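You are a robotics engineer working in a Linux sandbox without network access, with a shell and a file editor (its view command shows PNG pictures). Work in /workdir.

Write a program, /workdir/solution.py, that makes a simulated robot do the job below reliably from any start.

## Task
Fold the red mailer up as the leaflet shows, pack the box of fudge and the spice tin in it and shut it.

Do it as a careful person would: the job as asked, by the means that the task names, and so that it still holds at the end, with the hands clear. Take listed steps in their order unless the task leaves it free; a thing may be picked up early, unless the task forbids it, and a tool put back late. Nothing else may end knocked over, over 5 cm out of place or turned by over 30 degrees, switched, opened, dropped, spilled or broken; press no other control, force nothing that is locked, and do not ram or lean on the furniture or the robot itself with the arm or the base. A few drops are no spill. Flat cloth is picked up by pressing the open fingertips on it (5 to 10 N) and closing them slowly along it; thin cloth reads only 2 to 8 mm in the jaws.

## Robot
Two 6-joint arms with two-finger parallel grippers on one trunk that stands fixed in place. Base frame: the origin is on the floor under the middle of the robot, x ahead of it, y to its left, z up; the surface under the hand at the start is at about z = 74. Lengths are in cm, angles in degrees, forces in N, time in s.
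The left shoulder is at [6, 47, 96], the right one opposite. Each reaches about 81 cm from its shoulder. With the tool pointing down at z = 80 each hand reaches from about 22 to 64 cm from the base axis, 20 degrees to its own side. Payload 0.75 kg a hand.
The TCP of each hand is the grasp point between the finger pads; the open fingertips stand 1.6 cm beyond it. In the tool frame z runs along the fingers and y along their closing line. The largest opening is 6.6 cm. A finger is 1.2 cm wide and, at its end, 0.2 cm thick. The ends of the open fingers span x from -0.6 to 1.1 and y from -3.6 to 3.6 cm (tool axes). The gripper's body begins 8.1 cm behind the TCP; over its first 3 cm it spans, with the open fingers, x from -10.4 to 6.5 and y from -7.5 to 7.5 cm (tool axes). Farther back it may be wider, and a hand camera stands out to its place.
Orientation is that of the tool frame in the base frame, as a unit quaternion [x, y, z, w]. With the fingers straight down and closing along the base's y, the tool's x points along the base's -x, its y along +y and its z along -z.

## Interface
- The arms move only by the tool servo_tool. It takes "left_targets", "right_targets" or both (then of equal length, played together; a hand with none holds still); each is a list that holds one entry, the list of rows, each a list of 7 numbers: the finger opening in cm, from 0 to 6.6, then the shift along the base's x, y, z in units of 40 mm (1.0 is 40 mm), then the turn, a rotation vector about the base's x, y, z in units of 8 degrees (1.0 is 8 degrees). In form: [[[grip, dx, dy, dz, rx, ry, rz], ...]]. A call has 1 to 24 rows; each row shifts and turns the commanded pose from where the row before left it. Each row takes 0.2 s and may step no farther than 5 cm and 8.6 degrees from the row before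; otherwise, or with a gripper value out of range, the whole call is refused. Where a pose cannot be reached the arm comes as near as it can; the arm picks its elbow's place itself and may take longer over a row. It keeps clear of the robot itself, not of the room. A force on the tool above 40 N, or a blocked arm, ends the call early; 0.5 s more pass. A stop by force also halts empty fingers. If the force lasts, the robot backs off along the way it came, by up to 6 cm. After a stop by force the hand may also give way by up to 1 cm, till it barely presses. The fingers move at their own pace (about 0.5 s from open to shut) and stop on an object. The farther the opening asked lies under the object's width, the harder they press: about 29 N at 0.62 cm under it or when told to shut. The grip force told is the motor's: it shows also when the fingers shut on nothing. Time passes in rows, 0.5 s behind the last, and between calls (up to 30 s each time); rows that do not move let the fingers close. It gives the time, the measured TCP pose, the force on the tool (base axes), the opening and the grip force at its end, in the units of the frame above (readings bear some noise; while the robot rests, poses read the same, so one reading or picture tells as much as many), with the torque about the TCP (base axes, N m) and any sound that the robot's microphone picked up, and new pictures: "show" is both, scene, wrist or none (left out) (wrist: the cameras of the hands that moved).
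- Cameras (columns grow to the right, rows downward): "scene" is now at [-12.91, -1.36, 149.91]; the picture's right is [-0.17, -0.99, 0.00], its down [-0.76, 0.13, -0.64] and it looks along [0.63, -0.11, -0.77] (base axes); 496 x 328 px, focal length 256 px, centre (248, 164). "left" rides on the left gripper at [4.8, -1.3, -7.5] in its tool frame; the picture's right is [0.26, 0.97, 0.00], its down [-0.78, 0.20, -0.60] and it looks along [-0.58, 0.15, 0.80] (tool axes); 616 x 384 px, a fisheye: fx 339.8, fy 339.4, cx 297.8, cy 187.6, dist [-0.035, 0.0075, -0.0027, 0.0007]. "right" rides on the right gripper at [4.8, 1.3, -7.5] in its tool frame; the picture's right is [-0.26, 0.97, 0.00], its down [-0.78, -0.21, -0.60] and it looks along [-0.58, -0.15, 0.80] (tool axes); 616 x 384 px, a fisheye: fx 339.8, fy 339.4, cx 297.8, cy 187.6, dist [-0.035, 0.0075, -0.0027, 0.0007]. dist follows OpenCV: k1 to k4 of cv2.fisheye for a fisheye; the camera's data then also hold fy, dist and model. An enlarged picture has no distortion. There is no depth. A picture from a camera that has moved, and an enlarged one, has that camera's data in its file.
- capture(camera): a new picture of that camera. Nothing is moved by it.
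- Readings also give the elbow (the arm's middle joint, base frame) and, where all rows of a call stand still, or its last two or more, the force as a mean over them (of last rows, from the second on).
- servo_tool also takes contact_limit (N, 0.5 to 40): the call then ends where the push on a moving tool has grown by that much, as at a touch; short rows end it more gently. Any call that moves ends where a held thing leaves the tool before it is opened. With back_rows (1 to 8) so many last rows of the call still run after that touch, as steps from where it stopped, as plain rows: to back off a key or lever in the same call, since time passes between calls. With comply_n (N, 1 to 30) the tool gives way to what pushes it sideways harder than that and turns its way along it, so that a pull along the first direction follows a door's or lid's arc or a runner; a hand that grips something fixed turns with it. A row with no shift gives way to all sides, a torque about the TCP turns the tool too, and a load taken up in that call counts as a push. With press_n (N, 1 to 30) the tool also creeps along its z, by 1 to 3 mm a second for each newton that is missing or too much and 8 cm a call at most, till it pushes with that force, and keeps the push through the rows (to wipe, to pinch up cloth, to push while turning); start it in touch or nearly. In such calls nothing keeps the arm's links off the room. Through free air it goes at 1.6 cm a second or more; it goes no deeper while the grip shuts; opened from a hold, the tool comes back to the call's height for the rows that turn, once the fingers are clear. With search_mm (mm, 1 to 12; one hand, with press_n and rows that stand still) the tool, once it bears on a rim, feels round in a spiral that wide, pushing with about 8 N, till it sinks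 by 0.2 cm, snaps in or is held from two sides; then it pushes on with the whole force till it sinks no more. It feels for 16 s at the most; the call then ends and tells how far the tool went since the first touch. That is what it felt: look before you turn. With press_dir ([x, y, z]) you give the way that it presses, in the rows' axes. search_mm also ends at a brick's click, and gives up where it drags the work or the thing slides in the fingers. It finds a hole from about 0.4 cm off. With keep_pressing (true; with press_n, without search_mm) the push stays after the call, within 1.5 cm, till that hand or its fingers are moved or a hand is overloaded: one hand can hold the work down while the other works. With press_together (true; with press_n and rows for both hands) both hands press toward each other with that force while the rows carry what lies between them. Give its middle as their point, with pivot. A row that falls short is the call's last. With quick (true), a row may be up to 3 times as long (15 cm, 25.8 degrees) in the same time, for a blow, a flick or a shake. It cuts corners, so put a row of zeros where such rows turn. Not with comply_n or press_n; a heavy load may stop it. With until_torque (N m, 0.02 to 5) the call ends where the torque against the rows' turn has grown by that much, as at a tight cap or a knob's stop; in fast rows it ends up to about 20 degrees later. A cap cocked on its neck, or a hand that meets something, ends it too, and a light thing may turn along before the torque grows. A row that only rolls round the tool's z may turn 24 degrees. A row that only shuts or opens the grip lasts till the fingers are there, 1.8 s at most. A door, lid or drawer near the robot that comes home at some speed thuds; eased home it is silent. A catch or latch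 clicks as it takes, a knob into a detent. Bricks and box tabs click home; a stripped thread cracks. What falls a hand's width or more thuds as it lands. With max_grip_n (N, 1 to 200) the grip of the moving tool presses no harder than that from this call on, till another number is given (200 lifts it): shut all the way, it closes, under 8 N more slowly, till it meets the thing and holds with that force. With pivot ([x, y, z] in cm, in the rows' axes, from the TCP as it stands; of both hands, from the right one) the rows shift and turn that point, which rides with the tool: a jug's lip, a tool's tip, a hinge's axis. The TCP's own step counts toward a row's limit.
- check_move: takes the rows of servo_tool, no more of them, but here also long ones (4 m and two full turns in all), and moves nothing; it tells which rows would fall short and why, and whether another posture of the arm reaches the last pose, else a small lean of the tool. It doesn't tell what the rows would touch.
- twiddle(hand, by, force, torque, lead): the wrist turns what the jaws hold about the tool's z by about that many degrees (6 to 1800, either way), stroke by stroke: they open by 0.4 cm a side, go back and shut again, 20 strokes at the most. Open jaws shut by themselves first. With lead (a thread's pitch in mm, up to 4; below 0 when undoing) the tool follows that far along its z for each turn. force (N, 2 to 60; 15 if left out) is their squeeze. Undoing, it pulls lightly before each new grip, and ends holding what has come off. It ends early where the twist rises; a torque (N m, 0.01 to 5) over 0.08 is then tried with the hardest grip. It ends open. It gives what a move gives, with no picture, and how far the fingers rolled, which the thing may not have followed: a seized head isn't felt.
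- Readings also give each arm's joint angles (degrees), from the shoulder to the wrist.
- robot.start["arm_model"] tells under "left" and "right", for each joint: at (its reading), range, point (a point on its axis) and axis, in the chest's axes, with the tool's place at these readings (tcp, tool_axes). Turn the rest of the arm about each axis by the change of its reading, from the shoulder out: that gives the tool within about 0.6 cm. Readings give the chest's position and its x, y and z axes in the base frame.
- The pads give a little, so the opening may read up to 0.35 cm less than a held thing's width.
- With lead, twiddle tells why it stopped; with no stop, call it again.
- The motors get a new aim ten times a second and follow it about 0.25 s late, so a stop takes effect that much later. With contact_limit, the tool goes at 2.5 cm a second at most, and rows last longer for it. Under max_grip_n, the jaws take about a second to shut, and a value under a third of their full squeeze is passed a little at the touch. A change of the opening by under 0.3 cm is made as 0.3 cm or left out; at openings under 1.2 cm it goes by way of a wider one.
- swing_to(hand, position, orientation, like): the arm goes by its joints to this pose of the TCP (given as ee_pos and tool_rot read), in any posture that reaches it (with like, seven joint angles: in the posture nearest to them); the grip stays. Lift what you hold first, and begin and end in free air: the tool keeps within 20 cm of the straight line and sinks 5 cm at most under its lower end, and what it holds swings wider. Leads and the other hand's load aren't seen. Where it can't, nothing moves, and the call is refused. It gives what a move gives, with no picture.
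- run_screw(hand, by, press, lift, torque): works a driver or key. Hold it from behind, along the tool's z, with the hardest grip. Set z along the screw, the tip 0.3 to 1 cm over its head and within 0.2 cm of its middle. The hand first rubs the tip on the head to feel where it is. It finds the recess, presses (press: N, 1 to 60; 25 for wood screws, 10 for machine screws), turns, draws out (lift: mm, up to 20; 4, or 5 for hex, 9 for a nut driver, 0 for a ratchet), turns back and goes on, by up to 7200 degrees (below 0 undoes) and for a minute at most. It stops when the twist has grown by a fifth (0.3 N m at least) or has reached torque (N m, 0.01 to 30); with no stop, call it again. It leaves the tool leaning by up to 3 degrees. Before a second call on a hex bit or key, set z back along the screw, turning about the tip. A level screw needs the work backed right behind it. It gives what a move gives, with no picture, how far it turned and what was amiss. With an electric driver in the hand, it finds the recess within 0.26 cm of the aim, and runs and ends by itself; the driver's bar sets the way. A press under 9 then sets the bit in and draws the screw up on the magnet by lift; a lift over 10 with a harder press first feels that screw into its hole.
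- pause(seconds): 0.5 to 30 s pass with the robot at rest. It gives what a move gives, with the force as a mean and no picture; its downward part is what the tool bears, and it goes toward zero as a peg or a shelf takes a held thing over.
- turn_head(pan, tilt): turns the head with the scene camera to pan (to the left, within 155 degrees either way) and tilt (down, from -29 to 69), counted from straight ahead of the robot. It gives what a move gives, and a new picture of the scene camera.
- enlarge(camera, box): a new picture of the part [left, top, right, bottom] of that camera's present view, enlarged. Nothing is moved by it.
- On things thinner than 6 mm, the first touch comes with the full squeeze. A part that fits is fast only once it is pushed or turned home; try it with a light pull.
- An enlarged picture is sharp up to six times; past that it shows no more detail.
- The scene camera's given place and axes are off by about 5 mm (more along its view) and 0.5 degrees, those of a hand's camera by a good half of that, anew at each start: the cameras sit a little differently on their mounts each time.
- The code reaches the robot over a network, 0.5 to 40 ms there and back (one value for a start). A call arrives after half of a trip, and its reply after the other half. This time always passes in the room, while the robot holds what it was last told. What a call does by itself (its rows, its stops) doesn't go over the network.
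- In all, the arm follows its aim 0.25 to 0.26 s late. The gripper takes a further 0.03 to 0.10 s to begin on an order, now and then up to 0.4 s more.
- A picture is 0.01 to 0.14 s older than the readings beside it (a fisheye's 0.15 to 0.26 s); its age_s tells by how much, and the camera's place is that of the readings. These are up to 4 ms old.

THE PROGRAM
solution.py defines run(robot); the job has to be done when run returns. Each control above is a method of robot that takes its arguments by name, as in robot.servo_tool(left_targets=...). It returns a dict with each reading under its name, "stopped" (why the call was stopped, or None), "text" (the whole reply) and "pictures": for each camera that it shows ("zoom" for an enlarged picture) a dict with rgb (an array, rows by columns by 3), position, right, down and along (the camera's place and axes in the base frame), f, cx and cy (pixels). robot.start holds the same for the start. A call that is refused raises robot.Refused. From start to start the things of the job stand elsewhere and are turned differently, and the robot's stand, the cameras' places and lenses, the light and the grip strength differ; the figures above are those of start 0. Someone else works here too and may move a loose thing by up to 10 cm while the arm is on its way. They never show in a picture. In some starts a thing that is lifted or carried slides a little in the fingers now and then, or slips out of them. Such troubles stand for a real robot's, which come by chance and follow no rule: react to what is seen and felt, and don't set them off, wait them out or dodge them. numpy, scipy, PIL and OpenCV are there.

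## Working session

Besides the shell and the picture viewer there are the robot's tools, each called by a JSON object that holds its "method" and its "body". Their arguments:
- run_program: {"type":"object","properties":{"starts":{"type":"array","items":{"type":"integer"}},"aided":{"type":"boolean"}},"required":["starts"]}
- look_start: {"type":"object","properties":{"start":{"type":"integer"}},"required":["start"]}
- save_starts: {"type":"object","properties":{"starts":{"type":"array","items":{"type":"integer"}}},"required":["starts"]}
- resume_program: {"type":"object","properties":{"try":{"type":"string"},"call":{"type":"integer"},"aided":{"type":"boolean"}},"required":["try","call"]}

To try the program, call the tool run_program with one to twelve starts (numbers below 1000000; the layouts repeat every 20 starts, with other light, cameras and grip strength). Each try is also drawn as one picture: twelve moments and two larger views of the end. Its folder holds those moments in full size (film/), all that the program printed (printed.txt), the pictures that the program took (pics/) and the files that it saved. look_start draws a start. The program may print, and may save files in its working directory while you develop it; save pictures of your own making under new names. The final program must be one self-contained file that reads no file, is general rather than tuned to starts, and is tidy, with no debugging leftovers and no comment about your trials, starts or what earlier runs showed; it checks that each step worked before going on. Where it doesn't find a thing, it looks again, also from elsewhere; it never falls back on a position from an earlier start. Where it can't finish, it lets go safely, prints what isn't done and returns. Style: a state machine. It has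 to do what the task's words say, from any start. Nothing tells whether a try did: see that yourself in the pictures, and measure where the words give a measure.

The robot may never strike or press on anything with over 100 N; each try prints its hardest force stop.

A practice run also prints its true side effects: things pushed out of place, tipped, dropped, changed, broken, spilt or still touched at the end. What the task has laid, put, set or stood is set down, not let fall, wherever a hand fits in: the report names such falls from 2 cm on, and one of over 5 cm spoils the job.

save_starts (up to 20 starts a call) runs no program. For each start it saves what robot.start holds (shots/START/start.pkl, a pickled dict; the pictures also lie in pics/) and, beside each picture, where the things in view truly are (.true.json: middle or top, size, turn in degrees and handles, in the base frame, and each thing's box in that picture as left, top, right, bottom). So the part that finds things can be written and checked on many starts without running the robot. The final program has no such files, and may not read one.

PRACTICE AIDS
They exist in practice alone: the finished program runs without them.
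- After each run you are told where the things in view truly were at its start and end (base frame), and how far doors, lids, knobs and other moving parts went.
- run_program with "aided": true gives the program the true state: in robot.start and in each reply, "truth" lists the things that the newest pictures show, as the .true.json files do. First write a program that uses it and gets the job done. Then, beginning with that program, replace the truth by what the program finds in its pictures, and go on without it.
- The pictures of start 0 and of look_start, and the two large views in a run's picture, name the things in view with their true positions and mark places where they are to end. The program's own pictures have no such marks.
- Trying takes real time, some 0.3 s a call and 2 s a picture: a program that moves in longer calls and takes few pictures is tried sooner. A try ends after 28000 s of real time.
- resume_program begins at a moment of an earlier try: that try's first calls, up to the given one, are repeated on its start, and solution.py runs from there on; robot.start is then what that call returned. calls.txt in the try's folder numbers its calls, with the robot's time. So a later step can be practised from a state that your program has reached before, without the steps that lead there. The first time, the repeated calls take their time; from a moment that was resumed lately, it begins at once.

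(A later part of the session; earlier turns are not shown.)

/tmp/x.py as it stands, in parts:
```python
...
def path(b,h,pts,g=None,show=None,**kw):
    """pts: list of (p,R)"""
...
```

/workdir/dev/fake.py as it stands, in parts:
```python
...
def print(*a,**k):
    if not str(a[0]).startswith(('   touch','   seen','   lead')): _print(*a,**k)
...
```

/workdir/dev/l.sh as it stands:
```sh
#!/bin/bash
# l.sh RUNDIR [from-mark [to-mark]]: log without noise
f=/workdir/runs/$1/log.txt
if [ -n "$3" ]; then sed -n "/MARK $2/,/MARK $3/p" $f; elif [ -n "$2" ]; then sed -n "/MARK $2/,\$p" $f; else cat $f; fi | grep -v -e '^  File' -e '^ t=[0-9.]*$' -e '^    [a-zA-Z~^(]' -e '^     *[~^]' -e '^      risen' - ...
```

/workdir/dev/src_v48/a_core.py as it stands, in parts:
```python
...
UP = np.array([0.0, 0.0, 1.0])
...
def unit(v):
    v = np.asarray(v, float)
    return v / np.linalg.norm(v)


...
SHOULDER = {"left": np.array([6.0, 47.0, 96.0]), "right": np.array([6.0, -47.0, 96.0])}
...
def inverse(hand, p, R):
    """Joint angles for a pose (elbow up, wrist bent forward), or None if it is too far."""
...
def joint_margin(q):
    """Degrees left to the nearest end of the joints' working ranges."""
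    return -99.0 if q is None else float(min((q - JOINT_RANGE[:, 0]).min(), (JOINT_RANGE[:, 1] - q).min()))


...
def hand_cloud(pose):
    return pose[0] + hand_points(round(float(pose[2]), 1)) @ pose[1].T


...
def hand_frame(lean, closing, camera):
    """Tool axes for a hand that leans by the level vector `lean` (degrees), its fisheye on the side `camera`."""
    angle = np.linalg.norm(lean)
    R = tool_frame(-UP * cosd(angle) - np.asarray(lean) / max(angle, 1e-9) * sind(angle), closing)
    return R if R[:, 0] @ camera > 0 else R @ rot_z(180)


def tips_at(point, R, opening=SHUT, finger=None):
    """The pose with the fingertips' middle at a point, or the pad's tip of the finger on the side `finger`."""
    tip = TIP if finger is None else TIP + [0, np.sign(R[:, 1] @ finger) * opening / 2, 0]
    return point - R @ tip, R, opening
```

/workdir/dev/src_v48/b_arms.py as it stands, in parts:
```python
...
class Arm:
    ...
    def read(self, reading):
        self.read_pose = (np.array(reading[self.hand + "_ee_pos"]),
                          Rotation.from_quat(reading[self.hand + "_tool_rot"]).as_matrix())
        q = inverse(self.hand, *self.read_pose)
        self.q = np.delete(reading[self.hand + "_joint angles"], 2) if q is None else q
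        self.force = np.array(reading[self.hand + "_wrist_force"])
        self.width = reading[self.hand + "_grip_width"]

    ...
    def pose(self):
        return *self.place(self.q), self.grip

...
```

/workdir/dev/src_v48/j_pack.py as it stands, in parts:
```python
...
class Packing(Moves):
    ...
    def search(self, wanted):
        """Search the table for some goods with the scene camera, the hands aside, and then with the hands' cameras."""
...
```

```bash
cd /workdir; for s in 73 76 98 79 28 70 44 25 75; do echo "== $s"; W=260 dev/l.sh 048_start$s left_side right_side | grep -e ^down -e ^rolled -e ^squeezed -e ^dragged -e "^top folded" -e "heard" | sed -e 's/| r ([^|]*//' | cut -c1-230; done
```

```text
== 73
top folded t=464.6 | l (35.78 9.94 7.07) F(2 -1 5) g5.83 || M=(37.4, 6, 74.1, -79, 0) | back ear L 90.9 | front 84.4 | inner L 38.6 | outer L 88.0 | top L 91.8
down t=481.1 | l (35.33 12.75 1.25) F(-1 5 3) g4.12 || M=(37.5, 6, 74.1, -79, 0) | inner L 54.7 | outer L 90.3 | top L 95.6
rolled t=490.1 | l (35.28 14.09 1.24) F(0 -2 -2) g1.22 || M=(37.7, 5.9, 74.2, -79, 0) | back ear L 89.5 | front 85.5 | inner L 109.5 | top L 69.3
squeezed t=494.7 | l (35.76 14.22 2.98) F(-2 5 1) g0.90 || M=(37.7, 5.9, 74.3, -79, 1) | top L 70.3
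      >> heard: click, click
dragged t=496.8 | l (35.83 14.21 1.85) F(-1 6 12) g0.96 || M=(37.7, 5.9, 74.1, -79, 0) | front 87.4 | inner L 100.3 | top L 80.0
== 76
top folded t=706.3 | l (34.94 9.96 6.79) F(2 -2 5) g5.88 || M=(36.6, 6.1, 74.1, -80, 0) | back ear L 93.2 | front 86.2 | inner L 35.2 | top L 99.0
down t=722.9 | l (34.20 12.95 1.08) F(-1 2 2) g4.26 || M=(36.6, 6.2, 74.1, -80, 0) | back ear L 89.4 | inner L 51.4 | outer L 88.9 | top L 97.8
rolled t=734.9 | l (33.91 14.34 1.00) F(-2 1 0) g1.18 || M=(36.8, 6.1, 74.2, -80, 0) | inner L 100.0 | outer L 89.7 | outer R 0.8 | top L 79.2
      >> heard: click, click
squeezed t=739.6 | l (34.13 14.43 2.66) F(-2 6 0) g0.90 | front 87.6 | top L 80.4
dragged t=741.7 | l (34.26 14.41 1.81) F(-4 10 19) g0.95 || M=(36.9, 6.1, 74.1, -80, 0)
== 98
top folded t=675.2 | l (34.19 9.81 7.02) F(0 -3 8) g5.85 || M=(35.6, 6, 74.1, -78, 0) | back ear L 91.3 | inner L 33.9 | top L 99.9
down t=691.9 | l (33.69 12.57 1.18) F(-2 3 3) g4.13 || M=(35.6, 6, 74.1, -78, 0) | back ear L 89.6 | front ear L 89.5 | inner L 51.3 | outer L 89.7 | top L 98.5
      >> heard: click, click 
rolled t=701.6 | l (33.23 13.95 0.91) F(-2 4 -3) g1.30 || M=(35.5, 6, 74.2, -77, 1) | front 88.0 | inner L 99.1 | top L 80.2
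== 79
top folded t=641.8 | l (34.06 9.82 6.88) F(2 -2 5) g5.86 || M=(34.8, 5.6, 74.1, -87, 0) | back ear L 94.5 | inner L 38.2 | outer L 89.6 | top L 94.8
down t=658.1 | l (34.06 12.83 1.16) F(-1 4 5) g4.02 || M=(34.8, 5.7, 74.1, -87, 0) | back ear L 90.1 | inner L 53.2 | outer L 90.3 | top L 97.8
rolled t=667.9 | l (33.87 14.06 1.20) F(-2 5 1) g1.22 || M=(34.8, 5.6, 74.3, -86, 1) | front 85.9 | inner L 100.5 | top L 78.7
      >> heard: click, click
squeezed t=672.3 | l (34.30 14.19 2.82) F(0 4 -0) g0.92 || M=(34.9, 5.5, 74.4, -86, 2) | front 87.6 | outer R 1.5 | top L 80.3
dragged t=674.5 | l (34.37 14.20 2.07) F(-4 8 20) g0.92 || M=(34.9, 5.6, 74.1, -86, 0) | outer R 0.8
== 28
top folded t=617.0 | l (37.65 0.70 7.26) F(2 -2 1) g5.94 || M=(40.7, -2.6, 74.1, -66, 0) | back ear L 91.5 | front ear L 89.2 | inner L 22.8 | outer L 88.3 | top L 96.0
down t=633.3 | l (36.69 3.69 1.19) F(-3 6 5) g4.08 || M=(40.7, -2.6, 74.1, -66, 0) | back ear L 90.2 | front ear L 89.9 | inner L 52.1 | outer L 90.3 | top L 98.4
rolled t=642.0 | l (36.00 4.77 0.89) F(0 -3 -3) g1.20 || M=(40.7, -2.7, 74.2, -65, 0) | back ear L 89.5 | back ear R 93.4 | inner L 107.4 | top L 69.5
      >> heard: click, click
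squeezed t=646.7 | l (36.21 4.84 2.72) F(-1 1 0) g0.90 || M=(40.8, -2.8, 74.2, -66, 0) | front 87.6 | inner L 100.7 | top L 79.6
dragged t=649.3 | l (36.34 4.87 1.86) F(-3 4 10) g0.96 || M=(40.8, -2.8, 74.1, -66, 0)
== 70
top folded t=692.8 | l (34.60 9.77 6.72) F(2 -1 4) g5.88 || M=(35.6, 6.2, 74.1, -82, 0) | back ear L 89.4 | front 85.9 | front ear L 89.3 | inner L 37.0 | outer L 88.6 | top L 97.7
down t=709.8 | l (34.44 12.98 1.16) F(-2 7 4) g4.08 || M=(35.7, 6.2, 74.1, -82, 0) | back ear L 90.1 | inner L 51.7 | outer L 90.3 | top L 98.6
rolled t=722.2 | l (34.19 14.28 1.07) F(-2 5 1) g1.25 || M=(35.9, 6.2, 74.3, -82, 1) | inner L 99.3 | outer R 0.8 | top L 79.9
      >> heard: click, click
squeezed t=727.0 | l (34.53 14.39 2.73) F(-1 4 -1) g0.91 || M=(36, 6.2, 74.2, -82, 0) | front 88.0 | top L 80.9
dragged t=729.2 | l (34.74 14.46 1.94) F(-2 8 18) g0.94 || M=(36, 6.2, 74.1, -82, 0)
== 44
top folded t=801.5 | l (35.01 10.06 6.90) F(-0 -1 6) g5.89 || M=(36, 6.1, 74.1, -79, 0) | back ear L 95.6 | inner L 29.1 | top L 98.7
down t=818.5 | l (34.23 13.11 0.78) F(-2 8 7) g4.02 || M=(36, 6.2, 74.1, -79, 0) | back ear L 91.9 | inner L 52.5 | outer L 89.6 | top L 98.3
rolled t=827.8 | l (34.18 14.46 0.89) F(1 -0 -3) g1.27 || M=(36.2, 6.1, 74.4, -80, 1) | back ear L 89.5 | inner L 107.1 | outer R 1.5 | top L 69.5
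squeezed t=832.5 | l (34.45 14.56 2.88) F(-2 4 0) g1.00 || M=(36.3, 6.1, 74.4, -80, 1) | inner L 109.9 | outer L 90.3 | top L 68.6
      >> heard: click, click
dragged t=834.7 | l (34.52 14.67 1.44) F(1 3 9) g0.95 || M=(36.3, 6.1, 74.1, -80, 0) | front 87.8 | inner L 100.6 | outer R 0.8 | top L 79.7
== 25
top folded t=610.8 | l (34.91 10.01 6.74) F(-0 -2 10) g5.85 | back ear L 91.2 | front ear L 89.4 | inner L 41.8 | outer L 88.8 | top L 98.2
down t=627.1 | l (34.46 13.09 1.21) F(-3 5 5) g4.07 || M=(36.5, 6.2, 74.1, -79, 0) | back ear L 90.0 | inner L 51.8 | outer L 90.3 | top L 99.0
rolled t=636.5 | l (33.94 14.46 0.72) F(-2 4 -3) g1.06 || M=(36.4, 6.2, 74.2, -78, 0) | inner L 109.2 | top L 69.4
squeezed t=641.1 | l (34.07 14.47 2.74) F(-2 5 0) g0.87 || M=(36.5, 6.2, 74.2, -78, 1) | inner L 110.1
      >> heard: click, click
dragged t=643.3 | l (34.19 14.48 1.80) F(-3 8 17) g0.95 || M=(36.6, 6.2, 74.1, -78, 0) | front 87.3 | inner L 100.3 | top L 80.1
== 75
top folded t=705.6 | l (34.90 10.23 7.05) F(2 -2 8) g5.84 | back ear L 93.9 | front 85.9 | inner L 41.1 | outer L 89.4 | top L 98.3
down t=722.1 | l (34.48 12.95 1.05) F(-1 1 2) g4.22 || M=(35.7, 6.4, 74.1, -81, 0) | back ear L 89.4 | inner L 52.5 | top L 97.8
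rolled t=731.1 | l (34.36 14.43 0.98) F(1 -5 -5) g1.25 || M=(35.8, 6.5, 74.3, -81, 1) | inner L 107.5 | outer R 1.0 | top L 69.5
squeezed t=735.6 | l (34.59 14.50 2.60) F(0 6 -0) g0.98 || M=(35.9, 6.5, 74.2, -82, 0) | back ear L 90.2 | front ear L 90.1 | inner L 110.3 | outer L 90.4 | top L 68.6
      >> heard: click, click
dragged t=737.7 | l (34.63 14.56 1.59) F(0 5 11) g0.96 || M=(35.9, 6.5, 74.1, -82, 0) | back ear L 89.5 | front 87.7 | inner L 100.1 | top L 80.3
```

```bash
cd /workdir; W=260 dev/l.sh 048_start63 | head -48; echo; echo =========; W=260 dev/l.sh 048_start49 | head -44
```

```text
   calibration {'left': np.int64(5), 'right': np.int64(4), 'scene': np.int64(1)}
   search scene box of fudge ('(36.2 -2.9 74.9)', '(9.8)')
   search scene spice tin ('(61.0 -6.0 75.0)', '(0.0)')
surveyed (41.31 18.89 -68.36) (36.2 -2.9 9.8) (61.0 -6.0 0.0) || dge=(36, -2.6, 74.9, 10, 0) || tin=(60.9, -5.5, 74.9, -155, 0) || M=(40.9, 19.2, 74.1, -68, 0)
   places {'front wall': '(38 6 -70)2.0', 'left front ear': '(38 6 -80)2.0', 'right front ear': '(38 6 -80)2.0', 'back ears': '(36 4 -90)2.0', 'left side': '(36 4 -85)2.0', 'right side': '(36 12 -80)2.0', 'pack left': '(36 12 -80)2.0', 'pack right': '(36 2 -80
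   zero (0.8 0.2 -0.0 -2.3 -2.7 -0.4)(-0.3 -0.4 0.1) (-0.1 -0.0 0.2 -1.9 1.6 -0.4)(0.2 0.4 -0.1)
#### MARK clear_table t 27.9 call 15 wall 49 cpu 4 (41.3 18.9 -68.4)
   shift box of fudge left 13.0 (36.2 -2.9 74.9) to (46.0 43.0 75.0) (24.3) for left
   seen (36.25 -3.30 74.95) (10.0) off (0.13 -0.33 -5.33)
   seen (36.31 -3.32 74.95) (10.0) off (-0.05 0.01 -2.55)
on table t=45.9 | l (36.41 -3.41 0.18) F(0 -3 13) g6.59 | r (31.22 -21.49 19.11) F(-0 -1 0) g6.59
gripped t=50.4 | l (36.23 -3.18 0.19) F(2 -4 1) g5.11 || dge=(36, -2.6, 75, 10, 0)
set down t=58.9 | l (45.50 43.09 -0.14) F(0 -0 2) g5.11 || dge=(45, 43.6, 75, 25, 1)
transferred t=65.5 | l (45.67 42.73 10.21) F(-1 -0 -2) g6.59 || dge=(45, 43.6, 74.9, 25, 0)
   shift spice tin right 38.0 (61.0 -6.0 75.0) to (40.0 -1.0 75.0) (83.5) for left
   seen (66.78 -4.90 74.95) (45.0) off (5.65 1.09 -6.42)
Trouble at 'set the goods aside': a way is out of the right hand's reach.
   at clear_table > make_room > shift > pick > line > follow
trouble t=79.0 | l (30.86 31.79 19.55) F(2 -1 -1) g6.59 | r (61.42 -5.70 6.86) F(2 1 1) g6.59 || tin=(66.6, -4.6, 74.9, -155, 0)
   look  41.25 18.91 -68.3 moved -0.06 0.02 0.0 n=[317]  ERR 0.35 -0.29 -0.3 
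#### MARK clear_table t 88.4 call 52 wall 141 cpu 6 (41.2 18.9 -68.3)
   search scene spice tin ('(66.5 -5.0 75.0)', '(0.0)')
   look  41.24 18.91 -68.3 moved -0.01 -0.00 0.0 n=[317]  ERR 0.34 -0.29 -0.3 
#### MARK front_wall t 96.7 call 59 wall 153 cpu 6 (41.2 18.9 -68.3)
   look  41.23 18.91 -68.3 moved -0.01 -0.00 0.0 n=[279]  ERR 0.33 -0.29 -0.3 
Trouble at 'fold the front wall up': something is in the way of the right fingertips.
   at front_wall > bring > slide > touch
trouble t=114.5 | l (34.38 36.69 0.32) F(-1 -0 -1) g0.00 | r (48.63 1.56 1.61) F(-4 -5 7) g0.00 || M=(40.9, 19.4, 74.2, -67, 0)
   look  41.32 18.70 -68.0 moved 0.09 -0.21 0.3 n=[319]  ERR 0.42 -0.30 -1.0  || M=(40.9, 19, 74.2, -67, 0)
#### MARK front_wall t 128.4 call 79 wall 217 cpu 7 (41.3 18.7 -68.0)
   look  41.32 18.69 -68.0 moved -0.00 -0.01 0.0 n=[278]  ERR 0.42 -0.31 -1.0 
Trouble at 'fold the front wall up': something is in the way of the right fingertips.
   at front_wall > bring > slide > touch
trouble t=146.2 | l (34.49 36.23 0.29) F(-2 1 12) g0.00 | r (48.58 1.35 1.60) F(-2 -3 8) g0.00 || M=(41, 19.2, 74.2, -67, 0)
   look  41.36 18.74 -67.7 moved 0.05 0.05 0.3 n=[316]  ERR 0.36 -0.36 -0.7  || M=(41, 19.1, 74.2, -67, 0)
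#### MARK front_wall t 160.2 call 99 wall 292 cpu 8 (41.4 18.7 -67.7)
   look  41.36 18.74 -67.7 moved -0.00 0.00 0.0 n=[277]  ERR 0.36 -0.36 -0.7 
Trouble at 'fold the front wall up': something is in the way of the right fingertips.
   at front_wall > bring > slide > touch
trouble t=177.9 | l (34.01 36.29 0.28) F(-0 1 13) g0.00 | r (48.97 1.51 1.60) F(-4 -4 5) g0.00 || M=(41.2, 19.3, 74.2, -66, 0)
   look  41.52 18.54 -66.9 moved 0.16 -0.20 0.7 n=[318]  ERR 0.42 -0.36 -0.9  || M=(41.1, 18.9, 74.2, -66, 0)
#### MARK front_wall t 193.8 call 120 wall 367 cpu 9 (41.5 18.5 -66.9)
   look  41.52 18.55 -66.9 moved 0.00 0.01 0.0 n=[277]  ERR 0.42 -0.35 -0.9 
Trouble at 'fold the front wall up': something is in the way of the right fingertips.
   at front_wall > bring > slide > touch
trouble t=211.4 | l (33.95 36.12 0.28) F(-3 2 26) g0.00 | r (49.22 1.40 1.57) F(-3 -4 5) g0.00 || M=(41.2, 19.1, 74.2, -66, 0)
   look  41.45 18.71 -67.1 moved -0.08 0.16 -0.2 n=[318]  ERR 0.35 -0.29 -1.1  || M=(41.1, 19, 74.2, -66, 0)
Not done: fold the front wall up, and all that follows.

=========
   calibration {'left': np.int64(5), 'right': np.int64(4), 'scene': np.int64(1)}
   search scene box of fudge ('(40.9 -9.6 74.9)', '(100.1)')
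   search scene spice tin ('(53.5 -7.5 75.0)', '(0.0)')
surveyed (34.67 18.14 -122.97) (40.9 -9.6 100.1) (53.5 -7.5 0.0) || dge=(41.1, -9.7, 74.9, 100, 0) || tin=(53.4, -7.6, 74.9, -18, 0) || M=(35.1, 18.1, 74.1, -123, 0)
   places {'front wall': '(32 6 -45)2.0', 'left front ear': '(34 6 -95)2.0', 'right front ear': '(34 6 -85)2.0', 'back ears': '(34 6 -90)2.0', 'left side': '(36 6 -85)2.0', 'right side': '(36 8 -85)2.0', 'pack left': '(36 8 -85)2.0', 'pack right': '(34 2 -85)2
   zero (0.3 -0.2 0.1 -1.7 1.3 -1.0)(0.1 -0.4 -0.0) (0.8 0.2 -0.2 -2.3 1.4 2.4)(0.2 0.4 0.0)
#### MARK clear_table t 24.4 call 14 wall 50 cpu 4 (34.7 18.1 -123.0)
   shift box of fudge left 33.0 (40.9 -9.6 74.9) to (54.0 39.0 75.0) (-39.5) for left
   seen (40.88 -9.75 74.95) (-80.0) off (0.02 -0.24 -5.39)
   seen (40.91 -9.76 74.95) (-80.0) off (0.01 0.13 -2.56)
on table t=41.3 | l (41.22 -10.14 0.40) F(-0 6 14) g6.59 | r (31.13 -21.61 19.39) F(-1 -2 0) g6.59
gripped t=46.0 | l (40.82 -9.87 0.39) F(2 -4 0) g5.11 || dge=(40.9, -9.7, 75, 100, 0)
set down t=54.9 | l (54.43 38.97 0.32) F(-4 1 9) g5.11 || dge=(54.7, 39.1, 75, 140, 0)
transferred t=61.7 | l (54.07 39.47 9.44) F(1 -0 -2) g6.59 | r (31.20 -21.55 19.30) F(0 -1 -0) g6.59 || dge=(54.7, 39.1, 74.9, 141, 0)
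   shift spice tin right 13.0 (53.5 -7.5 75.0) to (40.0 -1.0 75.0) (23.5) for left
Trouble at 'set the goods aside': the spice tin is not where it was.
   at clear_table > make_room > shift > pick > sight_from
trouble t=77.1 | l (30.75 31.91 19.66) F(1 -1 -1) g6.59 | r (53.76 -7.38 5.79) F(-5 -5 1) g6.59 || tin=(63.2, -6.2, 74.9, -15, 0)
   look  34.67 18.16 -122.9 moved -0.01 0.02 0.0 n=[274]  ERR -0.43 0.06 0.1 
#### MARK clear_table t 93.2 call 52 wall 153 cpu 6 (34.7 18.2 -122.9)
   search scene spice tin ('(63.0 -6.0 75.0)', '(0.0)')
Trouble at 'set the goods aside': the spice tin is out of reach.
   at clear_table > make_room > shift > draw_near
trouble t=96.8 | l (26.68 49.97 21.41) F(4 1 0) g6.59 | r (26.80 -50.01 21.50) F(3 -0 0) g6.59
   look  34.66 18.16 -123.0 moved -0.00 -0.00 -0.0 n=[274]  ERR -0.44 0.06 0.0 
#### MARK clear_table t 106.0 call 63 wall 172 cpu 6 (34.7 18.2 -123.0)
Trouble at 'set the goods aside': the spice tin is out of reach.
   at clear_table > make_room > shift > draw_near
trouble t=106.0 | l (31.07 31.59 19.16) F(-2 1 0) g6.59 | r (30.88 -21.72 19.24) F(-2 -2 -0) g6.59
   look  34.67 18.16 -123.0 moved 0.01 0.00 0.0 n=[274]  ERR -0.43 0.06 0.0 
#### MARK clear_table t 111.8 call 70 wall 183 cpu 7 (34.7 18.2 -123.0)
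Trouble at 'set the goods aside': the spice tin is out of reach.
   at clear_table > make_room > shift > draw_near
trouble t=111.8 | l (30.98 31.75 19.41) F(2 -2 -0) g6.59 | r (30.93 -21.90 19.27) F(2 2 -0) g6.59
   look  34.67 18.16 -123.0 moved -0.00 0.00 -0.0 n=[274]  ERR -0.43 0.06 0.0 
Not done: set the goods aside, and all that follows.
END t 116.6 calls 76 wall 192
```

```bash
cd /workdir; W=260 dev/l.sh 048_start75 pack_goods | head -40; grep -h places runs/048_start75/log.txt | cut -c1-400
```

```text
#### MARK pack_goods t 936.3 call 559 wall 2453 cpu 20 (35.0 12.2 -84.2)
   seen (52.25 39.04 74.95) (-40.2) off (0.37 0.05 -5.52)
   seen (52.31 39.06 74.95) (-40.3) off (0.07 0.05 -2.55)
on table t=946.4 | l (52.66 38.96 0.17) F(-4 2 14) g6.59 | r (30.85 -21.53 20.03) F(2 2 -1) g2.40
gripped t=950.9 | l (52.33 38.86 0.13) F(3 0 -0) g5.10 || dge=(51.9, 39, 75, -40, 0)
   in hand (0.30 0.00 0.95) -> ('(0.14 -0.11 0.88)', '(0.4 0.4 -0.0)')
   at pack_goods > pack > line > follow
trouble t=970.9 | l (32.94 18.16 8.23) F(-0 0 -1) g2.19 | r (30.81 -21.59 20.24) F(-0 -1 -0) g2.40 || dge=(32, 25.5, 74.9, 7, 0) | inner R 98.6
   look  34.99 12.12 -84.0 moved 0.01 -0.04 0.2 n=[235]  ERR 0.19 -0.08 -0.0 
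#### MARK pack_goods t 987.5 call 585 wall 2536 cpu 24 (35.0 12.1 -84.0)
   pale (0.00)
   search scene box of fudge ('(32.5 25.5 74.9)', '(6.5)')
Trouble at 'pack the fudge and the tin': the box of fudge is out of reach.
   at pack_goods > shift > draw_near
trouble t=991.0 | l (26.78 50.12 21.54) F(2 0 1) g6.59 | r (26.63 -50.16 21.08) F(2 -0 -1) g6.59
   look  35.00 12.13 -84.1 moved 0.00 0.00 -0.0 n=[243]  ERR 0.20 -0.07 -0.1 
#### MARK pack_goods t 1000.9 call 597 wall 2555 cpu 25 (35.0 12.1 -84.1)
Trouble at 'pack the fudge and the tin': the box of fudge is out of reach.
   at pack_goods > shift > draw_near
trouble t=1000.9 | l (31.21 31.65 19.36) F(-2 1 -1) g6.59 | r (31.20 -21.49 19.46) F(-1 -2 -0) g6.59
   look  34.99 12.12 -84.0 moved -0.00 -0.00 0.0 n=[239]  ERR 0.19 -0.08 -0.0 
#### MARK pack_goods t 1006.6 call 604 wall 2563 cpu 25 (35.0 12.1 -84.0)
Trouble at 'pack the fudge and the tin': the box of fudge is out of reach.
   at pack_goods > shift > draw_near
trouble t=1006.6 | l (31.08 31.82 19.42) F(3 -2 0) g6.59 | r (31.16 -21.70 19.49) F(1 2 -0) g6.59
   look  35.00 12.12 -84.0 moved 0.00 -0.00 0.0 n=[234]  ERR 0.20 -0.08 -0.0 
Not done: pack the fudge and the tin, and all that follows.
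END t 1011.1 calls 610 wall 2570
   places {'front wall': '(33 6 -45)2.0', 'left front ear': '(34 6 -95)1.6', 'right front ear': '(34 6 -85)1.5', 'back ears': '(34 6 -95)2.0', 'left side': '(36 6 -85)2.0', 'right side': '(36 12 -85)2.0', 'pack left': '(36 12 -85)2.0', 'pack right': '(36 0 -85)2.0', 'lid': '(36 0 -90)2.0'}
```

```bash
cd /workdir; grep -l "not where it was" runs/*/log.txt | while read f; do echo "$f: $(grep -h 'not where it was' $f | sort | uniq -c | cut -c1-150 | tr '\n' ';')"; done | tail -20; cat src/a_core.py | sed -n 1,219p
```

```text
runs/045_start33/log.txt:       1 Trouble at 'fold the back ears in': the mailer is not where it was.;      1 Trouble at 'set the goods aside': the spice tin is not where it was.;
runs/046_start21/log.txt:       2 Trouble at 'set the goods aside': the box of fudge is not where it was.;
runs/046_start36/log.txt:       1 Trouble at 'set the goods aside': the spice tin is not where it was.;
runs/047_start25/log.txt:       1 Trouble at 'pack the fudge and the tin': the spice tin is not where it was.;
runs/047_start28/log.txt:       1 Trouble at 'set the goods aside': the spice tin is not where it was.;
runs/047_start44/log.txt:       1 Trouble at 'set the goods aside': the spice tin is not where it was.;
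runs/047_start51/log.txt:       1 Trouble at 'fold the front wall up': the mailer is not where it was.;
runs/048_start44/log.txt:       1 Trouble at 'pack the fudge and the tin': the spice tin is not where it was.;
runs/048_start49/log.txt:       1 Trouble at 'set the goods aside': the spice tin is not where it was.;
runs/048_start60/log.txt:       1 Trouble at 'fold the back wall and the left wall': the mailer is not where it was.;
import re
from collections import namedtuple
from contextlib import contextmanager
from functools import lru_cache

import cv2
import numpy as np
from scipy.spatial.distance import cdist
from scipy.spatial.transform import Rotation

# --------------------------------------------------------------------------
# Geometry (cm and degrees throughout)
# --------------------------------------------------------------------------
TABLE = 74.0
UP = np.array([0.0, 0.0, 1.0])
HANDS = ("left", "right")


class Trouble(Exception):
    """A step did not go as planned."""


def unit(v):
    v = np.asarray(v, float)
    return v / np.linalg.norm(v)


def sind(a):
    return np.sin(np.radians(a))


def cosd(a):
    return np.cos(np.radians(a))


def wrap(a, period=360.0):
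    return (a + period / 2) % period - period / 2


def rot_x(a):
    c, s = cosd(a), sind(a)
    return np.array([[1, 0, 0], [0, c, -s], [0, s, c]])


def rot_y(a):
    c, s = cosd(a), sind(a)
    return np.array([[c, 0, s], [0, 1, 0], [-s, 0, c]])


def rot_z(a):
    c, s = cosd(a), sind(a)
    return np.array([[c, -s, 0], [s, c, 0], [0, 0, 1]])


def from_rotvec(w):
    return cv2.Rodrigues(np.radians(np.asarray(w, float)))[0]


def to_rotvec(R):
    return np.degrees(Rotation.from_matrix(R).as_rotvec())


def robust_fit(misfit, x, doubt, widths):
    """Gauss-Newton steps on misfit(x), with x near zero by `doubt` and misfits beyond `widths` counting less.

    Returns x, its weight matrix and the misfits.
    """
    doubt = np.asarray(doubt, float)
    for width in widths:
        r = misfit(x)
        J = np.column_stack([(misfit(x + 1e-3 * d) - r) / 1e-3 for d in np.diag(doubt)])
        step = np.zeros(len(x))
        for _ in range(6):
            weight = 1 / (1 + ((r + J @ step) / width) ** 2)
            H = J.T @ (weight[:, None] * J) + np.eye(len(x))
            step = -np.linalg.solve(H, J.T @ (weight * r) + x / doubt)
        x = x + step * doubt
    return x, H / np.outer(doubt, doubt), misfit(x)


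def tool_frame(z, y):
    """Tool axes with the fingers along z and closing as nearly along y as can be."""
    z = unit(z)
    y = unit(np.asarray(y, float) - z * (z @ y))
    return np.column_stack([np.cross(y, z), y, z])


def steps_between(a, b, step, turn):
    need = max(np.linalg.norm(b[0] - a[0]) / step, np.linalg.norm(to_rotvec(b[1] @ a[1].T)) / turn)
    return max(1, int(np.ceil(need - 1e-6)))


def through(poses, step=1.0, turn=6.0):
    """Poses (p, R, opening) on straight lines through some poses, the first left out."""
    way = []
    for a, b in zip(poses, poses[1:]):
        n, w = steps_between(a, b, step, turn), to_rotvec(b[1] @ a[1].T)
        way += [(a[0] + (b[0] - a[0]) * f, from_rotvec(w * f) @ a[1], a[2] + (b[2] - a[2]) * f) for f in np.arange(1, n + 1) / n]
    return way


def moved(pose, shift, opening=None):
    return pose[0] + shift, pose[1], pose[2] if opening is None else opening


# --------------------------------------------------------------------------
# Arm kinematics
# --------------------------------------------------------------------------
MIRROR = {"left": -1.0, "right": 1.0}
SHOULDER = {"left": np.array([6.0, 47.0, 96.0]), "right": np.array([6.0, -47.0, 96.0])}
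UPPER_ARM = np.array([6.0, 0.0, 30.0])
FOREARM = 30.0
WRIST_TO_TCP = 20.0
FLANGE = np.array([[0.0, 0, 1], [0, 1, 0], [-1, 0, 0]])
JOINT_RANGE = np.array([[-170, 170], [-100, 66], [16, 172], [-168, 168], [9, 121], [-168, 168]], float)


def arm_chain(hand, q):
    """TCP, tool axes, joint axes and a point on each joint axis."""
    s = MIRROR[hand]
    waist = rot_z(s * q[0])
    upper = waist @ rot_y(q[1])
    fore = upper @ rot_y(q[2] - 90)
    rolled = fore @ rot_x(s * q[3])
    bent = rolled @ rot_y(q[4])
    elbow = SHOULDER[hand] + upper @ UPPER_ARM
    wrist = elbow + FOREARM * fore[:, 0]
    axes = np.array([s * UP, waist[:, 1], waist[:, 1], s * fore[:, 0], rolled[:, 1], s * bent[:, 0]])
    points = np.array([SHOULDER[hand], SHOULDER[hand], elbow, wrist, wrist, wrist])
    return wrist + WRIST_TO_TCP * bent[:, 0], bent @ rot_x(s * q[5]) @ FLANGE, axes, points


def forward(hand, q):
    return arm_chain(hand, q)[:2]


def inverse(hand, p, R):
    """Joint angles for a pose (elbow up, wrist bent forward), or None if it is too far."""
    s = MIRROR[hand]
    w = p - WRIST_TO_TCP * R[:, 2] - SHOULDER[hand]
    a, d = np.linalg.norm(UPPER_ARM), np.linalg.norm(w)
    if not 10.0 < d < a + FOREARM - 0.01:
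        return None
    waist = np.degrees(np.arctan2(w[1], w[0]))
    rise = np.degrees(np.arcsin(w[2] / d))
    upper = rise + np.degrees(np.arccos((a * a + d * d - FOREARM**2) / (2 * a * d)))
    fore = rise - np.degrees(np.arccos((FOREARM**2 + d * d - a * a) / (2 * FOREARM * d)))
    shoulder = np.degrees(np.arctan2(UPPER_ARM[2], UPPER_ARM[0])) - upper
    W = (rot_z(waist) @ rot_y(-fore)).T @ R @ FLANGE.T
    wrist = np.degrees([np.arctan2(W[1, 0], -W[2, 0]), np.arccos(np.clip(W[0, 0], -1, 1)), np.arctan2(W[0, 1], W[0, 2])])
    return np.array([s * waist, shoulder, 90 - fore - shoulder, s * wrist[0], wrist[1], s * wrist[2]])


def joint_margin(q):
    """Degrees left to the nearest end of the joints' working ranges."""
    return -99.0 if q is None else float(min((q - JOINT_RANGE[:, 0]).min(), (JOINT_RANGE[:, 1] - q).min()))


# --------------------------------------------------------------------------
# The shape of a hand, for keeping clear
# --------------------------------------------------------------------------
OPEN, SHUT = 6.6, 0.0
TIP = np.array([0.25, 0.0, 1.6])
PLATFORM_EDGE, PLATFORM_TOP = 17.0, 83.3


def hand_boxes(opening):
    """(low corner, high corner) of the boxes that make up a hand, in tool axes."""
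    boxes = [((-2.3, -7.5, -10.2), (2.3, 7.5, -7.6)), ((-12.0, -2.4, -13.5), (-2.3, 2.4, -8.6)),
             ((2.3, -2.6, -10.0), (6.5, 2.6, -7.0)), ((-3.0, -3.0, -23.0), (3.0, 3.0, -10.2))]
    for low, high, half, thick in ((0.4, 1.6, 0.8, 0.45), (-1.4, 0.4, 1.3, 1.05), (-3.2, -1.4, 1.9, 1.7), (-7.6, -3.2, 2.6, 2.3)):
        boxes.append(((0.25 - half, opening / 2, low), (0.25 + half, opening / 2 + thick, high)))
        boxes.append(((0.25 - half, -opening / 2 - thick, low), (0.25 + half, -opening / 2, high)))
    return np.array(boxes)


@lru_cache(maxsize=None)
def hand_points(opening):
    """Points along the edges of a hand's boxes."""
    points = []
    for low, high in hand_boxes(opening):
        grid = np.stack(np.meshgrid(*[np.linspace(a, b, 2 + int((b - a) / 2.2)) for a, b in zip(low, high)]), -1).reshape(-1, 3)
        points.append(grid[((grid == low) | (grid == high)).sum(1) >= 2])
    return np.concatenate(points)


def hand_cloud(pose):
    return pose[0] + hand_points(round(float(pose[2]), 1)) @ pose[1].T


def distance_to_hand(points, pose):
    """Distance of the nearest of some points from a hand at (p, R, opening); below 0 inside it."""
    boxes = hand_boxes(pose[2])
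    local = ((points - pose[0]) @ pose[1])[:, None]
    gap = np.maximum(boxes[:, 0] - local, local - boxes[:, 1])
    return float((np.linalg.norm(np.maximum(gap, 0), axis=-1) + np.minimum(gap.max(-1), 0)).min())


def hands_gap(a, b):
    return min(distance_to_hand(hand_cloud(a), b), distance_to_hand(hand_cloud(b), a))


def platform_gap(pose):
    cloud = hand_cloud(pose)
    return float(np.maximum(cloud[:, 0] - PLATFORM_EDGE, cloud[:, 2] - PLATFORM_TOP).min())


def hand_frame(lean, closing, camera):
    """Tool axes for a hand that leans by the level vector `lean` (degrees), its fisheye on the side `camera`."""
    angle = np.linalg.norm(lean)
    R = tool_frame(-UP * cosd(angle) - np.asarray(lean) / max(angle, 1e-9) * sind(angle), closing)
    return R if R[:, 0] @ camera > 0 else R @ rot_z(180)


def tips_at(point, R, opening=SHUT, finger=None):
    """The pose with the fingertips' middle at a point, or the pad's tip of the finger on the side `finger`."""
    tip = TIP if finger is None else TIP + [0, np.sign(R[:, 1] @ finger) * opening / 2, 0]
    return point - R @ tip, R, opening
```

```bash
cd /workdir; cat > dev/movers.py <<'E'
import re,glob,math
for f in sorted(glob.glob('runs/04[4-9]_*/log.txt')+glob.glob('runs/05*_*/log.txt')):
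    last={}; gripped=False
    for line in open(f):
        tag=line.split(' t=')[0].strip()[:14]
        if tag.startswith('gripped'): gripped=True
        for k,x,y in re.findall(r'(dge|tin)=\(([-\d.]+), ([-\d.]+)',line):
            p=(float(x),float(y))
            if k in last and math.dist(p,last[k])>2.5 and not gripped and not tag.startswith(('carried','drawn')):
                print(f[5:17],k,last[k],'->',p,'d=%.1f r=%.1f'%(math.dist(p,last[k]),math.hypot(*p)),tag, re.search(r' t=([\d.]+)',line) and re.search(r' t=([\d.]+)',line)[1])
            last[k]=p
        if tag.startswith(('transferred','packed','trouble')): gripped=False
E
python3 dev/movers.py | head -40
cat > /tmp/reach.py <<'E'
import sys; sys.path.insert(0,'/workdir/dev')
src=''.join(open('/workdir/src/'+f).read() for f in ['a_core.py'])
exec(src)
for cam in (1,-1):
  for lean in (13,27,38,45,50,55,60,65):
    for h in (0.6,1.9):
        best=None
        for r in np.arange(55,85,0.25):
            back=unit([-57,-41,0]); pt=SHOULDER['right']*[1,1,0]-r*back+[0,0,74+h]
            R=hand_frame(lean*back,np.cross(UP,back),cam*back); pose=tips_at(pt,R,6.6)
            q=inverse('right',*pose[:2])
            if joint_margin(q)>2: best=(r,q,hand_cloud(pose)[:,2].min()-74, np.sort(hand_cloud(pose)[:,2])[:1])
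        if best:
            c=hand_cloud(pose); loc=(c-pose[0])@pose[1]; body=c[loc[:,2]<-3][:,2].min()-74
            print('cam under' if cam>0 else 'cam top',lean,h,best[0],np.round(best[1]),'body z %.1f'%body)
E
python3 /tmp/reach.py
```

```text
045_start33/ tin (59.1, -10.1) -> (58.1, -15.4) d=5.4 r=60.1 trouble 37.3
046_start36/ tin (48.5, -12.3) -> (52.3, -5.5) d=7.8 r=52.6 trouble 129.2
047_start25/ tin (53.9, -15.1) -> (50.4, -7.6) d=8.3 r=51.0 trouble 910.9
047_start28/ tin (42.5, -28.7) -> (33.6, -29.2) d=8.9 r=44.5 trouble 35.3
047_start44/ tin (35.0, -18.5) -> (29.7, -22.8) d=6.8 r=37.4 trouble 34.8
047_start46/ dge (38.4, 37.1) -> (43.8, 26.9) d=11.5 r=51.4 sliding 177.5
047_start46/ dge (50.3, 9.1) -> (29.3, 8.9) d=21.0 r=30.6 back wall 621.6
048_start44/ tin (54.1, -19.0) -> (59.4, -11.1) d=9.5 r=60.4 trouble 1101.7
048_start49/ tin (53.4, -7.6) -> (63.2, -6.2) d=9.9 r=63.5 trouble 77.1
048_start63/ tin (60.9, -5.5) -> (66.6, -4.6) d=5.8 r=66.8 trouble 79.0
cam under 13 0.6 63.0 [36. 64. 42. -0. 61. -0.] body z 4.7
cam under 13 1.9 63.25 [36. 63. 40. -0. 63. -0.] body z 6.0
cam under 27 0.6 67.5 [36. 64. 45. -0. 44. -0.] body z 3.7
cam under 27 1.9 67.75 [36. 63. 44. -0. 46. -0.] body z 5.0
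cam under 38 0.6 70.0 [36. 63. 51.  0. 28. -0.] body z 2.8
cam under 38 1.9 70.5 [36. 63. 48. -0. 30.  0.] body z 4.1
cam under 45 0.6 71.25 [36. 64. 54. -0. 17. -0.] body z 2.2
cam under 45 1.9 72.0 [36. 64. 50. -0. 21. -0.] body z 3.5
cam under 50 1.9 72.5 [36. 64. 54.  0. 12. -0.] body z 2.6
```

```bash
cd /workdir; cat src/c_model.py src/e_eyes.py; grep -n "^def \|^class \|    def " src/d_sight.py; cat dev/e0.py
```

```text
# --------------------------------------------------------------------------
# The mailer: panels of the blank in its own axes (u across, v toward the lid)
# --------------------------------------------------------------------------
CARD = 0.28
SIDES = {"L": -1.0, "R": 1.0}
FAR_AWAY = np.array([999.0, 0.0, 0.0])


def build_panels():
    """name: (parent, point on the crease, crease axis, outline)."""

    def both(half):
        return half + [(-u, v) for u, v in half[::-1]]

    panels = {
        "base": (None, None, None, both([(8.83, -5.4), (8.83, 5.4)])),
        "front": ("base", (0, -5.4), (-1, 0), both([(0.4, -10.85), (0.85, -11.2), (1.1, -11.9), (8.48, -11.9), (8.48, -5.4)])),
        "back": ("base", (0, 5.4), (1, 0), both([(8.48, 5.4), (8.48, 11.9)])),
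        "lid": ("back", (0, 11.9), (1, 0), both([(7.75, 11.9), (7.75, 22.38)])),
        "flap": ("lid", (0, 22.38), (1, 0),
                 both([(7.25, 22.38), (7.25, 26.1), (7.05, 27.0), (6.6, 27.65), (5.95, 28.1), (5.1, 28.28)])),
    }
    ear = [(8.48, 5.75), (13.1, 5.75), (13.45, 6.1), (13.45, 10.1), (11.0, 11.55), (8.48, 11.65)]
    wing = [(7.75, 12.2), (8.6, 12.35), (9.7, 12.85), (11.0, 13.85), (12.2, 15.1), (13.3, 16.55), (13.3, 19.8), (7.75, 21.75)]
    for side, s in SIDES.items():
        for name, parent, outline in (
            ("back ear", "back", ear),
            ("front ear", "front", [(u, -v) for u, v in ear]),
            ("outer", "base", [(8.83, -5.52), (15.33, -5.52), (15.33, 5.52), (8.83, 5.52)]),
            ("top", "outer " + side, [(15.33, -5.12), (16.02, -5.12), (16.02, 5.12), (15.33, 5.12)]),
            ("inner", "top " + side, [(16.02, -5.12), (22.28, -4.85), (22.28, 4.85), (16.02, 5.12)]),
            ("wing", "lid", wing),
        ):
            panels[f"{name} {side}"] = (parent, (s * outline[0][0], 0), (0, -s), [(s * u, v) for u, v in outline])
    return panels


PANELS = build_panels()


def outline_edges(outline):
    """(start, end, outward normal) of each edge of an outline."""
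    outline = np.array(outline, float)
    turn = np.sign(cv2.contourArea(outline.astype("f4"), True))
    return [(a, b, turn * unit([b[1] - a[1], a[0] - b[0]])) for a, b in zip(outline, np.roll(outline, -1, 0))]


def edge_samples(step=0.45):
    """Panel number, place and outward normal of points along all panels' edges, the tabs left out."""
    rows = [(k, *(a + (b - a) * f), 0.0, *normal, 0.0)
            for k, panel in enumerate(PANELS.values()) for a, b, normal in outline_edges(panel[3])
            for count in [max(1, int(np.linalg.norm(b - a) / step))] for f in (np.arange(count) + 0.5) / count]
    rows = np.array([row for row in rows if not (abs(row[1]) > 22 and 1.5 < abs(row[2]) < 4.2)])
    return rows[:, 0].astype(int), rows[:, 1:4], rows[:, 4:]


def outline_grid(outline, step=0.8):
    """Points spread over a panel and along its edges."""
    outline = np.array(outline, "f4")
    grid = np.stack(np.meshgrid(*[np.linspace(a, b, 2 + int((b - a) / step)) for a, b in zip(outline.min(0), outline.max(0))]), -1)
    inside = [p for p in grid.reshape(-1, 2).tolist() if cv2.pointPolygonTest(outline, p, True) > -0.01]
    return np.pad(np.concatenate([inside, outline]), ((0, 0), (0, 1)))


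EDGE_PANEL, EDGE_POINT, EDGE_NORMAL = edge_samples()
PANEL_GRID = {name: outline_grid(panel[3]) for name, panel in PANELS.items()}
PANEL_BOUNDS = [np.array([(*normal, -normal @ a) for a, _, normal in outline_edges(cv2.convexHull(np.array(panel[3], "f4"))[:, 0])])
                for panel in PANELS.values()]


class Mailer:
    """Where the mailer lies and how far each crease is folded."""

    def __init__(self, x, y, yaw, angles=None):
        self.x, self.y, self.yaw = x, y, yaw
        self.angles = dict.fromkeys(PANELS, 0.0) | (angles or {})

    @property
    def axes(self):
        return rot_z(self.yaw)

    def at(self, u, v, height=0.0):
        return np.array([self.x, self.y, TABLE]) + self.axes @ [u, v, height]

    def changed(self, shift=(0.0, 0.0, 0.0), angles=None):
        return Mailer(self.x + shift[0], self.y + shift[1], self.yaw + shift[2], self.angles | (angles or {}))

    def panel_poses(self):
        """For each panel, (R, t) that take its flat mid-plane points to the base frame."""
        poses = {}
        for name, (parent, point, axis, _) in PANELS.items():
            if parent is None:
                poses[name] = (self.axes, self.at(0, 0, CARD / 2))
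            elif self.angles[name] == 0:
                poses[name] = poses[parent]
            else:
                R, t = poses[parent]
                fold, crease = from_rotvec(self.angles[name] * np.array([*axis, 0.0])), np.array([*point, 0.0])
                poses[name] = (R @ fold, t + R @ (crease - fold @ crease))
        return poses

    def corners(self):
        """The corners of each panel."""
        return [np.pad(PANELS[name][3], ((0, 0), (0, 1))) @ R.T + t for name, (R, t) in self.panel_poses().items()]

    def edges(self, eye, which=slice(None)):
        """Points, tangents and outward normals of the panels' edges, on the faces turned to an eye."""
        R, t = (np.array(part)[EDGE_PANEL[which]] for part in zip(*self.panel_poses().values()))
        points, normals = np.einsum("nij,nj->ni", R, EDGE_POINT[which]) + t, np.einsum("nij,nj->ni", R, EDGE_NORMAL[which])
        face = R[:, :, 2] * np.sign(((eye - points) * R[:, :, 2]).sum(1, keepdims=True))
        return points + face * CARD / 2, np.cross(face, normals), normals

    def ray_hits(self, eye, points):
        """For each panel and ray from an eye through a point: where they meet (1 is at the point), or infinity."""
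        hits = []
        for (R, t), bounds in zip(self.panel_poses().values(), PANEL_BOUNDS):
            origin, rays = (eye - t) @ R, (points - eye) @ R
            reach = (np.sign(origin[2]) * CARD / 2 - origin[2]) / (rays[:, 2] + 1e-12)
            inside = ((origin[:2] + reach[:, None] * rays[:, :2]) @ bounds[:, :2].T + bounds[:, 2]).max(1) <= 0
            hits.append(np.where(inside & (reach > 0), reach, np.inf))
        return np.array(hits)

    def silhouette(self, eye):
        """Which edge points have no other panel just beyond them, as seen from an eye."""
        points, tangents, normals = self.edges(eye)
        across = np.cross(points - eye, tangents)
        across /= np.linalg.norm(across, axis=1, keepdims=True)
        slant = (across * normals).sum(1, keepdims=True)
        free = np.isinf(self.ray_hits(eye, points + 0.4 * np.sign(slant) * across)).all(0)
        return np.flatnonzero(free & (np.abs(slant[:, 0]) > 0.15))

    def standing(self):
        """Points all over the panels that stand up."""
        return np.concatenate([PANEL_GRID[name] @ R.T + t for name, (R, t) in self.panel_poses().items() if R[2, 2] < 0.95] + [[FAR_AWAY]])

    def clearance(self, poses):
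        """How near a hand comes, in any of some poses, to the panels that stand up."""
        points = self.standing()
        return min(distance_to_hand(points, pose) for pose in poses) - CARD / 2


Fit = namedtuple("Fit", "mailer shifts counts mismatch")


class Eyes:
    """The cameras, with their errors taken out."""

    def __init__(self, rig):
        self.rig = rig
        self.head = None
        self.shift = np.zeros(6)
        self.gains = dict.fromkeys(("scene", *HANDS), 1.0)

    def turn_head(self, pan, tilt):
        self.head, self.shift = smoothed(self.rig.call("turn_head", pan=pan, tilt=tilt)["pictures"]["scene"]), np.zeros(6)
        return self.head

    def scene(self):
        return shifted(smoothed(self.rig.call("capture", camera="scene")["pictures"]["scene"], self.gains["scene"]), self.shift)

    def zoom(self, centre, radius):
        """An enlarged picture round a point."""
        camera, (rows, columns) = shifted(self.head, self.shift), self.head["rgb"].shape[:2]
        x, y = project(camera, centre)
        r = camera["f"] * radius / ((centre - camera["position"]) @ camera["along"])
        box = [max(0, x - 1.5 * r), max(0, y - r), min(columns, x + 1.5 * r), min(rows, y + r)]
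        picture = self.rig.call("enlarge", camera="scene", box=[int(round(b)) for b in box])["pictures"]["zoom"]
        return shifted(smoothed(picture, self.gains["scene"]), self.shift)

    def hand(self, hand):
        picture = smoothed(self.rig.call("capture", camera=hand)["pictures"][hand], self.gains[hand])
        return self.rig[hand].camera(picture, self.rig[hand].q)

    def calibrate(self, blank, aside):
        """Look at the flat blank from several sides with both hands, which end at the poses `aside`; returns where it lies."""
        rig, centre = self.rig, blank.at(0, 2)
        self.shift, self.gains, views = np.zeros(6), dict.fromkeys(self.gains, 1.0), []
        for roll, inward, ahead, height in ((0, 0, 0, 90), (55, 0, 10, 86), (55, 25, -10, 88), (-35, 10, -15, 85), (-35, -15, 15, 89)):
            goals = {}
            for hand in HANDS:
                s = -MIRROR[hand]
                R = rot_x(-s * inward) @ rot_y(ahead) @ rot_z(-s * roll) @ tool_frame(-UP, [0, 1, 0])
                p = np.array([centre[0] - 1 - 3 * (roll < 0), centre[1] + s * (16 if roll > 0 else 12), height])
                for _ in range(30):
                    if rig[hand].can_reach([(p, R, OPEN)], 6):
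                        break
                    p = p + unit((np.array([36, 26 * s, height]) - p))
                goals[hand] = (p, R, OPEN)
            rig.travel(goals, settle=2, show="wrist")
            views += [(hand, rig[hand].q.copy(), smoothed(rig.reply["pictures"][hand])) for hand in HANDS]
        rig.travel(aside)
        views.append(("scene", None, self.zoom(blank.at(0, 7), 24)))
        blank, self.shift, good = calibrate(rig, views, blank)
        print("   calibration", good)  # dev
        if min(good["left"], good["right"]) < 3 or not good["scene"]:
            raise Trouble("could not calibrate the cameras on the blank")
        for name in self.gains:
            gains = [table_gains(picture if name == "scene" else rig[name].camera(picture, q), blank) for own, q, picture in views if own == name]
            self.gains[name] = np.median([g for g in gains if g is not None] or [np.ones(3)], 0)
        return blank

    def fit_mailer(self, mailer, views, slack, loose):
        """Fit the mailer to a new enlarged picture and some hands' views; returns what `track` does, and the mismatch."""
        cameras = [self.zoom(mailer.at(0, 5, 2), 20), *views]
        for name, doubt in loose.items():
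            if doubt > 6:
                mailer = scan(mailer, cameras, name, 2.5 * doubt)
        doubts = [[0.03] * 6] + [[0.2] * 3 + [0.15] * 3] * len(views)
        mailer, shifts, counts = track(mailer, cameras, doubts, slack, {name: min(doubt, 6) for name, doubt in loose.items()})
        return Fit(mailer, shifts, counts, mismatch(mailer, cameras[0]))

    def follow_mailer(self, mailer, hands, slack, loose):
        """Where the mailer is now; each hand that looks also corrects its own place."""
        views = [self.hand(hand) for hand in hands]
        fit = self.fit_mailer(mailer, views, slack, loose)
        for turn in (42, 180):
            if fit.counts[0] < 95 or fit.mismatch > 0.12:
                print("   poor fit", fit.counts, f1(fit.mismatch, 2))  # dev
                found = find_mailer(self.scene(), mailer, turn)
                if found:
                    fit = max(fit, self.fit_mailer(found, views, 1.5, loose), key=lambda fit: fit.counts[0])
        self.last = fit[1:]  # dev
        if fit.counts[0] < 55:
            raise Trouble("lost sight of the mailer")
        for hand, view, shift, count in zip(hands, views, fit.shifts[1:], fit.counts[1:]):
            arm = self.rig[hand]
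            if count >= 25:
                arm.base = arm.base + shift[:3] + np.cross(np.radians(shift[3:]), arm.tips - view["position"])
        return fit.mailer
11:def is_table(rgb):
16:def is_cream(rgb):
20:def is_blue(rgb):
24:def shade(rgb):
30:def top_view(camera, height=0.0):
37:def stamp(outlines, yaw, radius):
47:def grown(cells, by):
52:def overlap(cells, shape):
57:def best_place(yaws, scores):
64:def find_mailer(camera, mailer, turn):
69:    def scores(yaw):
80:def table_gains(picture, blank):
93:class Item:
96:    def __init__(self, goods, p, R):
100:    def lying(cls, goods, x, y, yaw):
104:    def yaw(self):
108:    def corners(self):
112:    def points(self):
118:    def changed(self, x):
122:    def silhouette(self, eye):
133:def disc(point, radius):
137:def find_item(camera, goods, region):
145:    def scores(yaw):
163:def fit_item(camera, item, doubt):
170:    def beyond(rgb):
173:    def misfit(y):
188:def footprint(outlines):
196:class Distances:
199:    def __init__(self, cells):
204:    def __call__(self, points):
209:class Room:
212:    def __init__(self, camera, blank, items=()):
224:    def gap(self, points):
WALL=9000; ATTEMPTS=4
```

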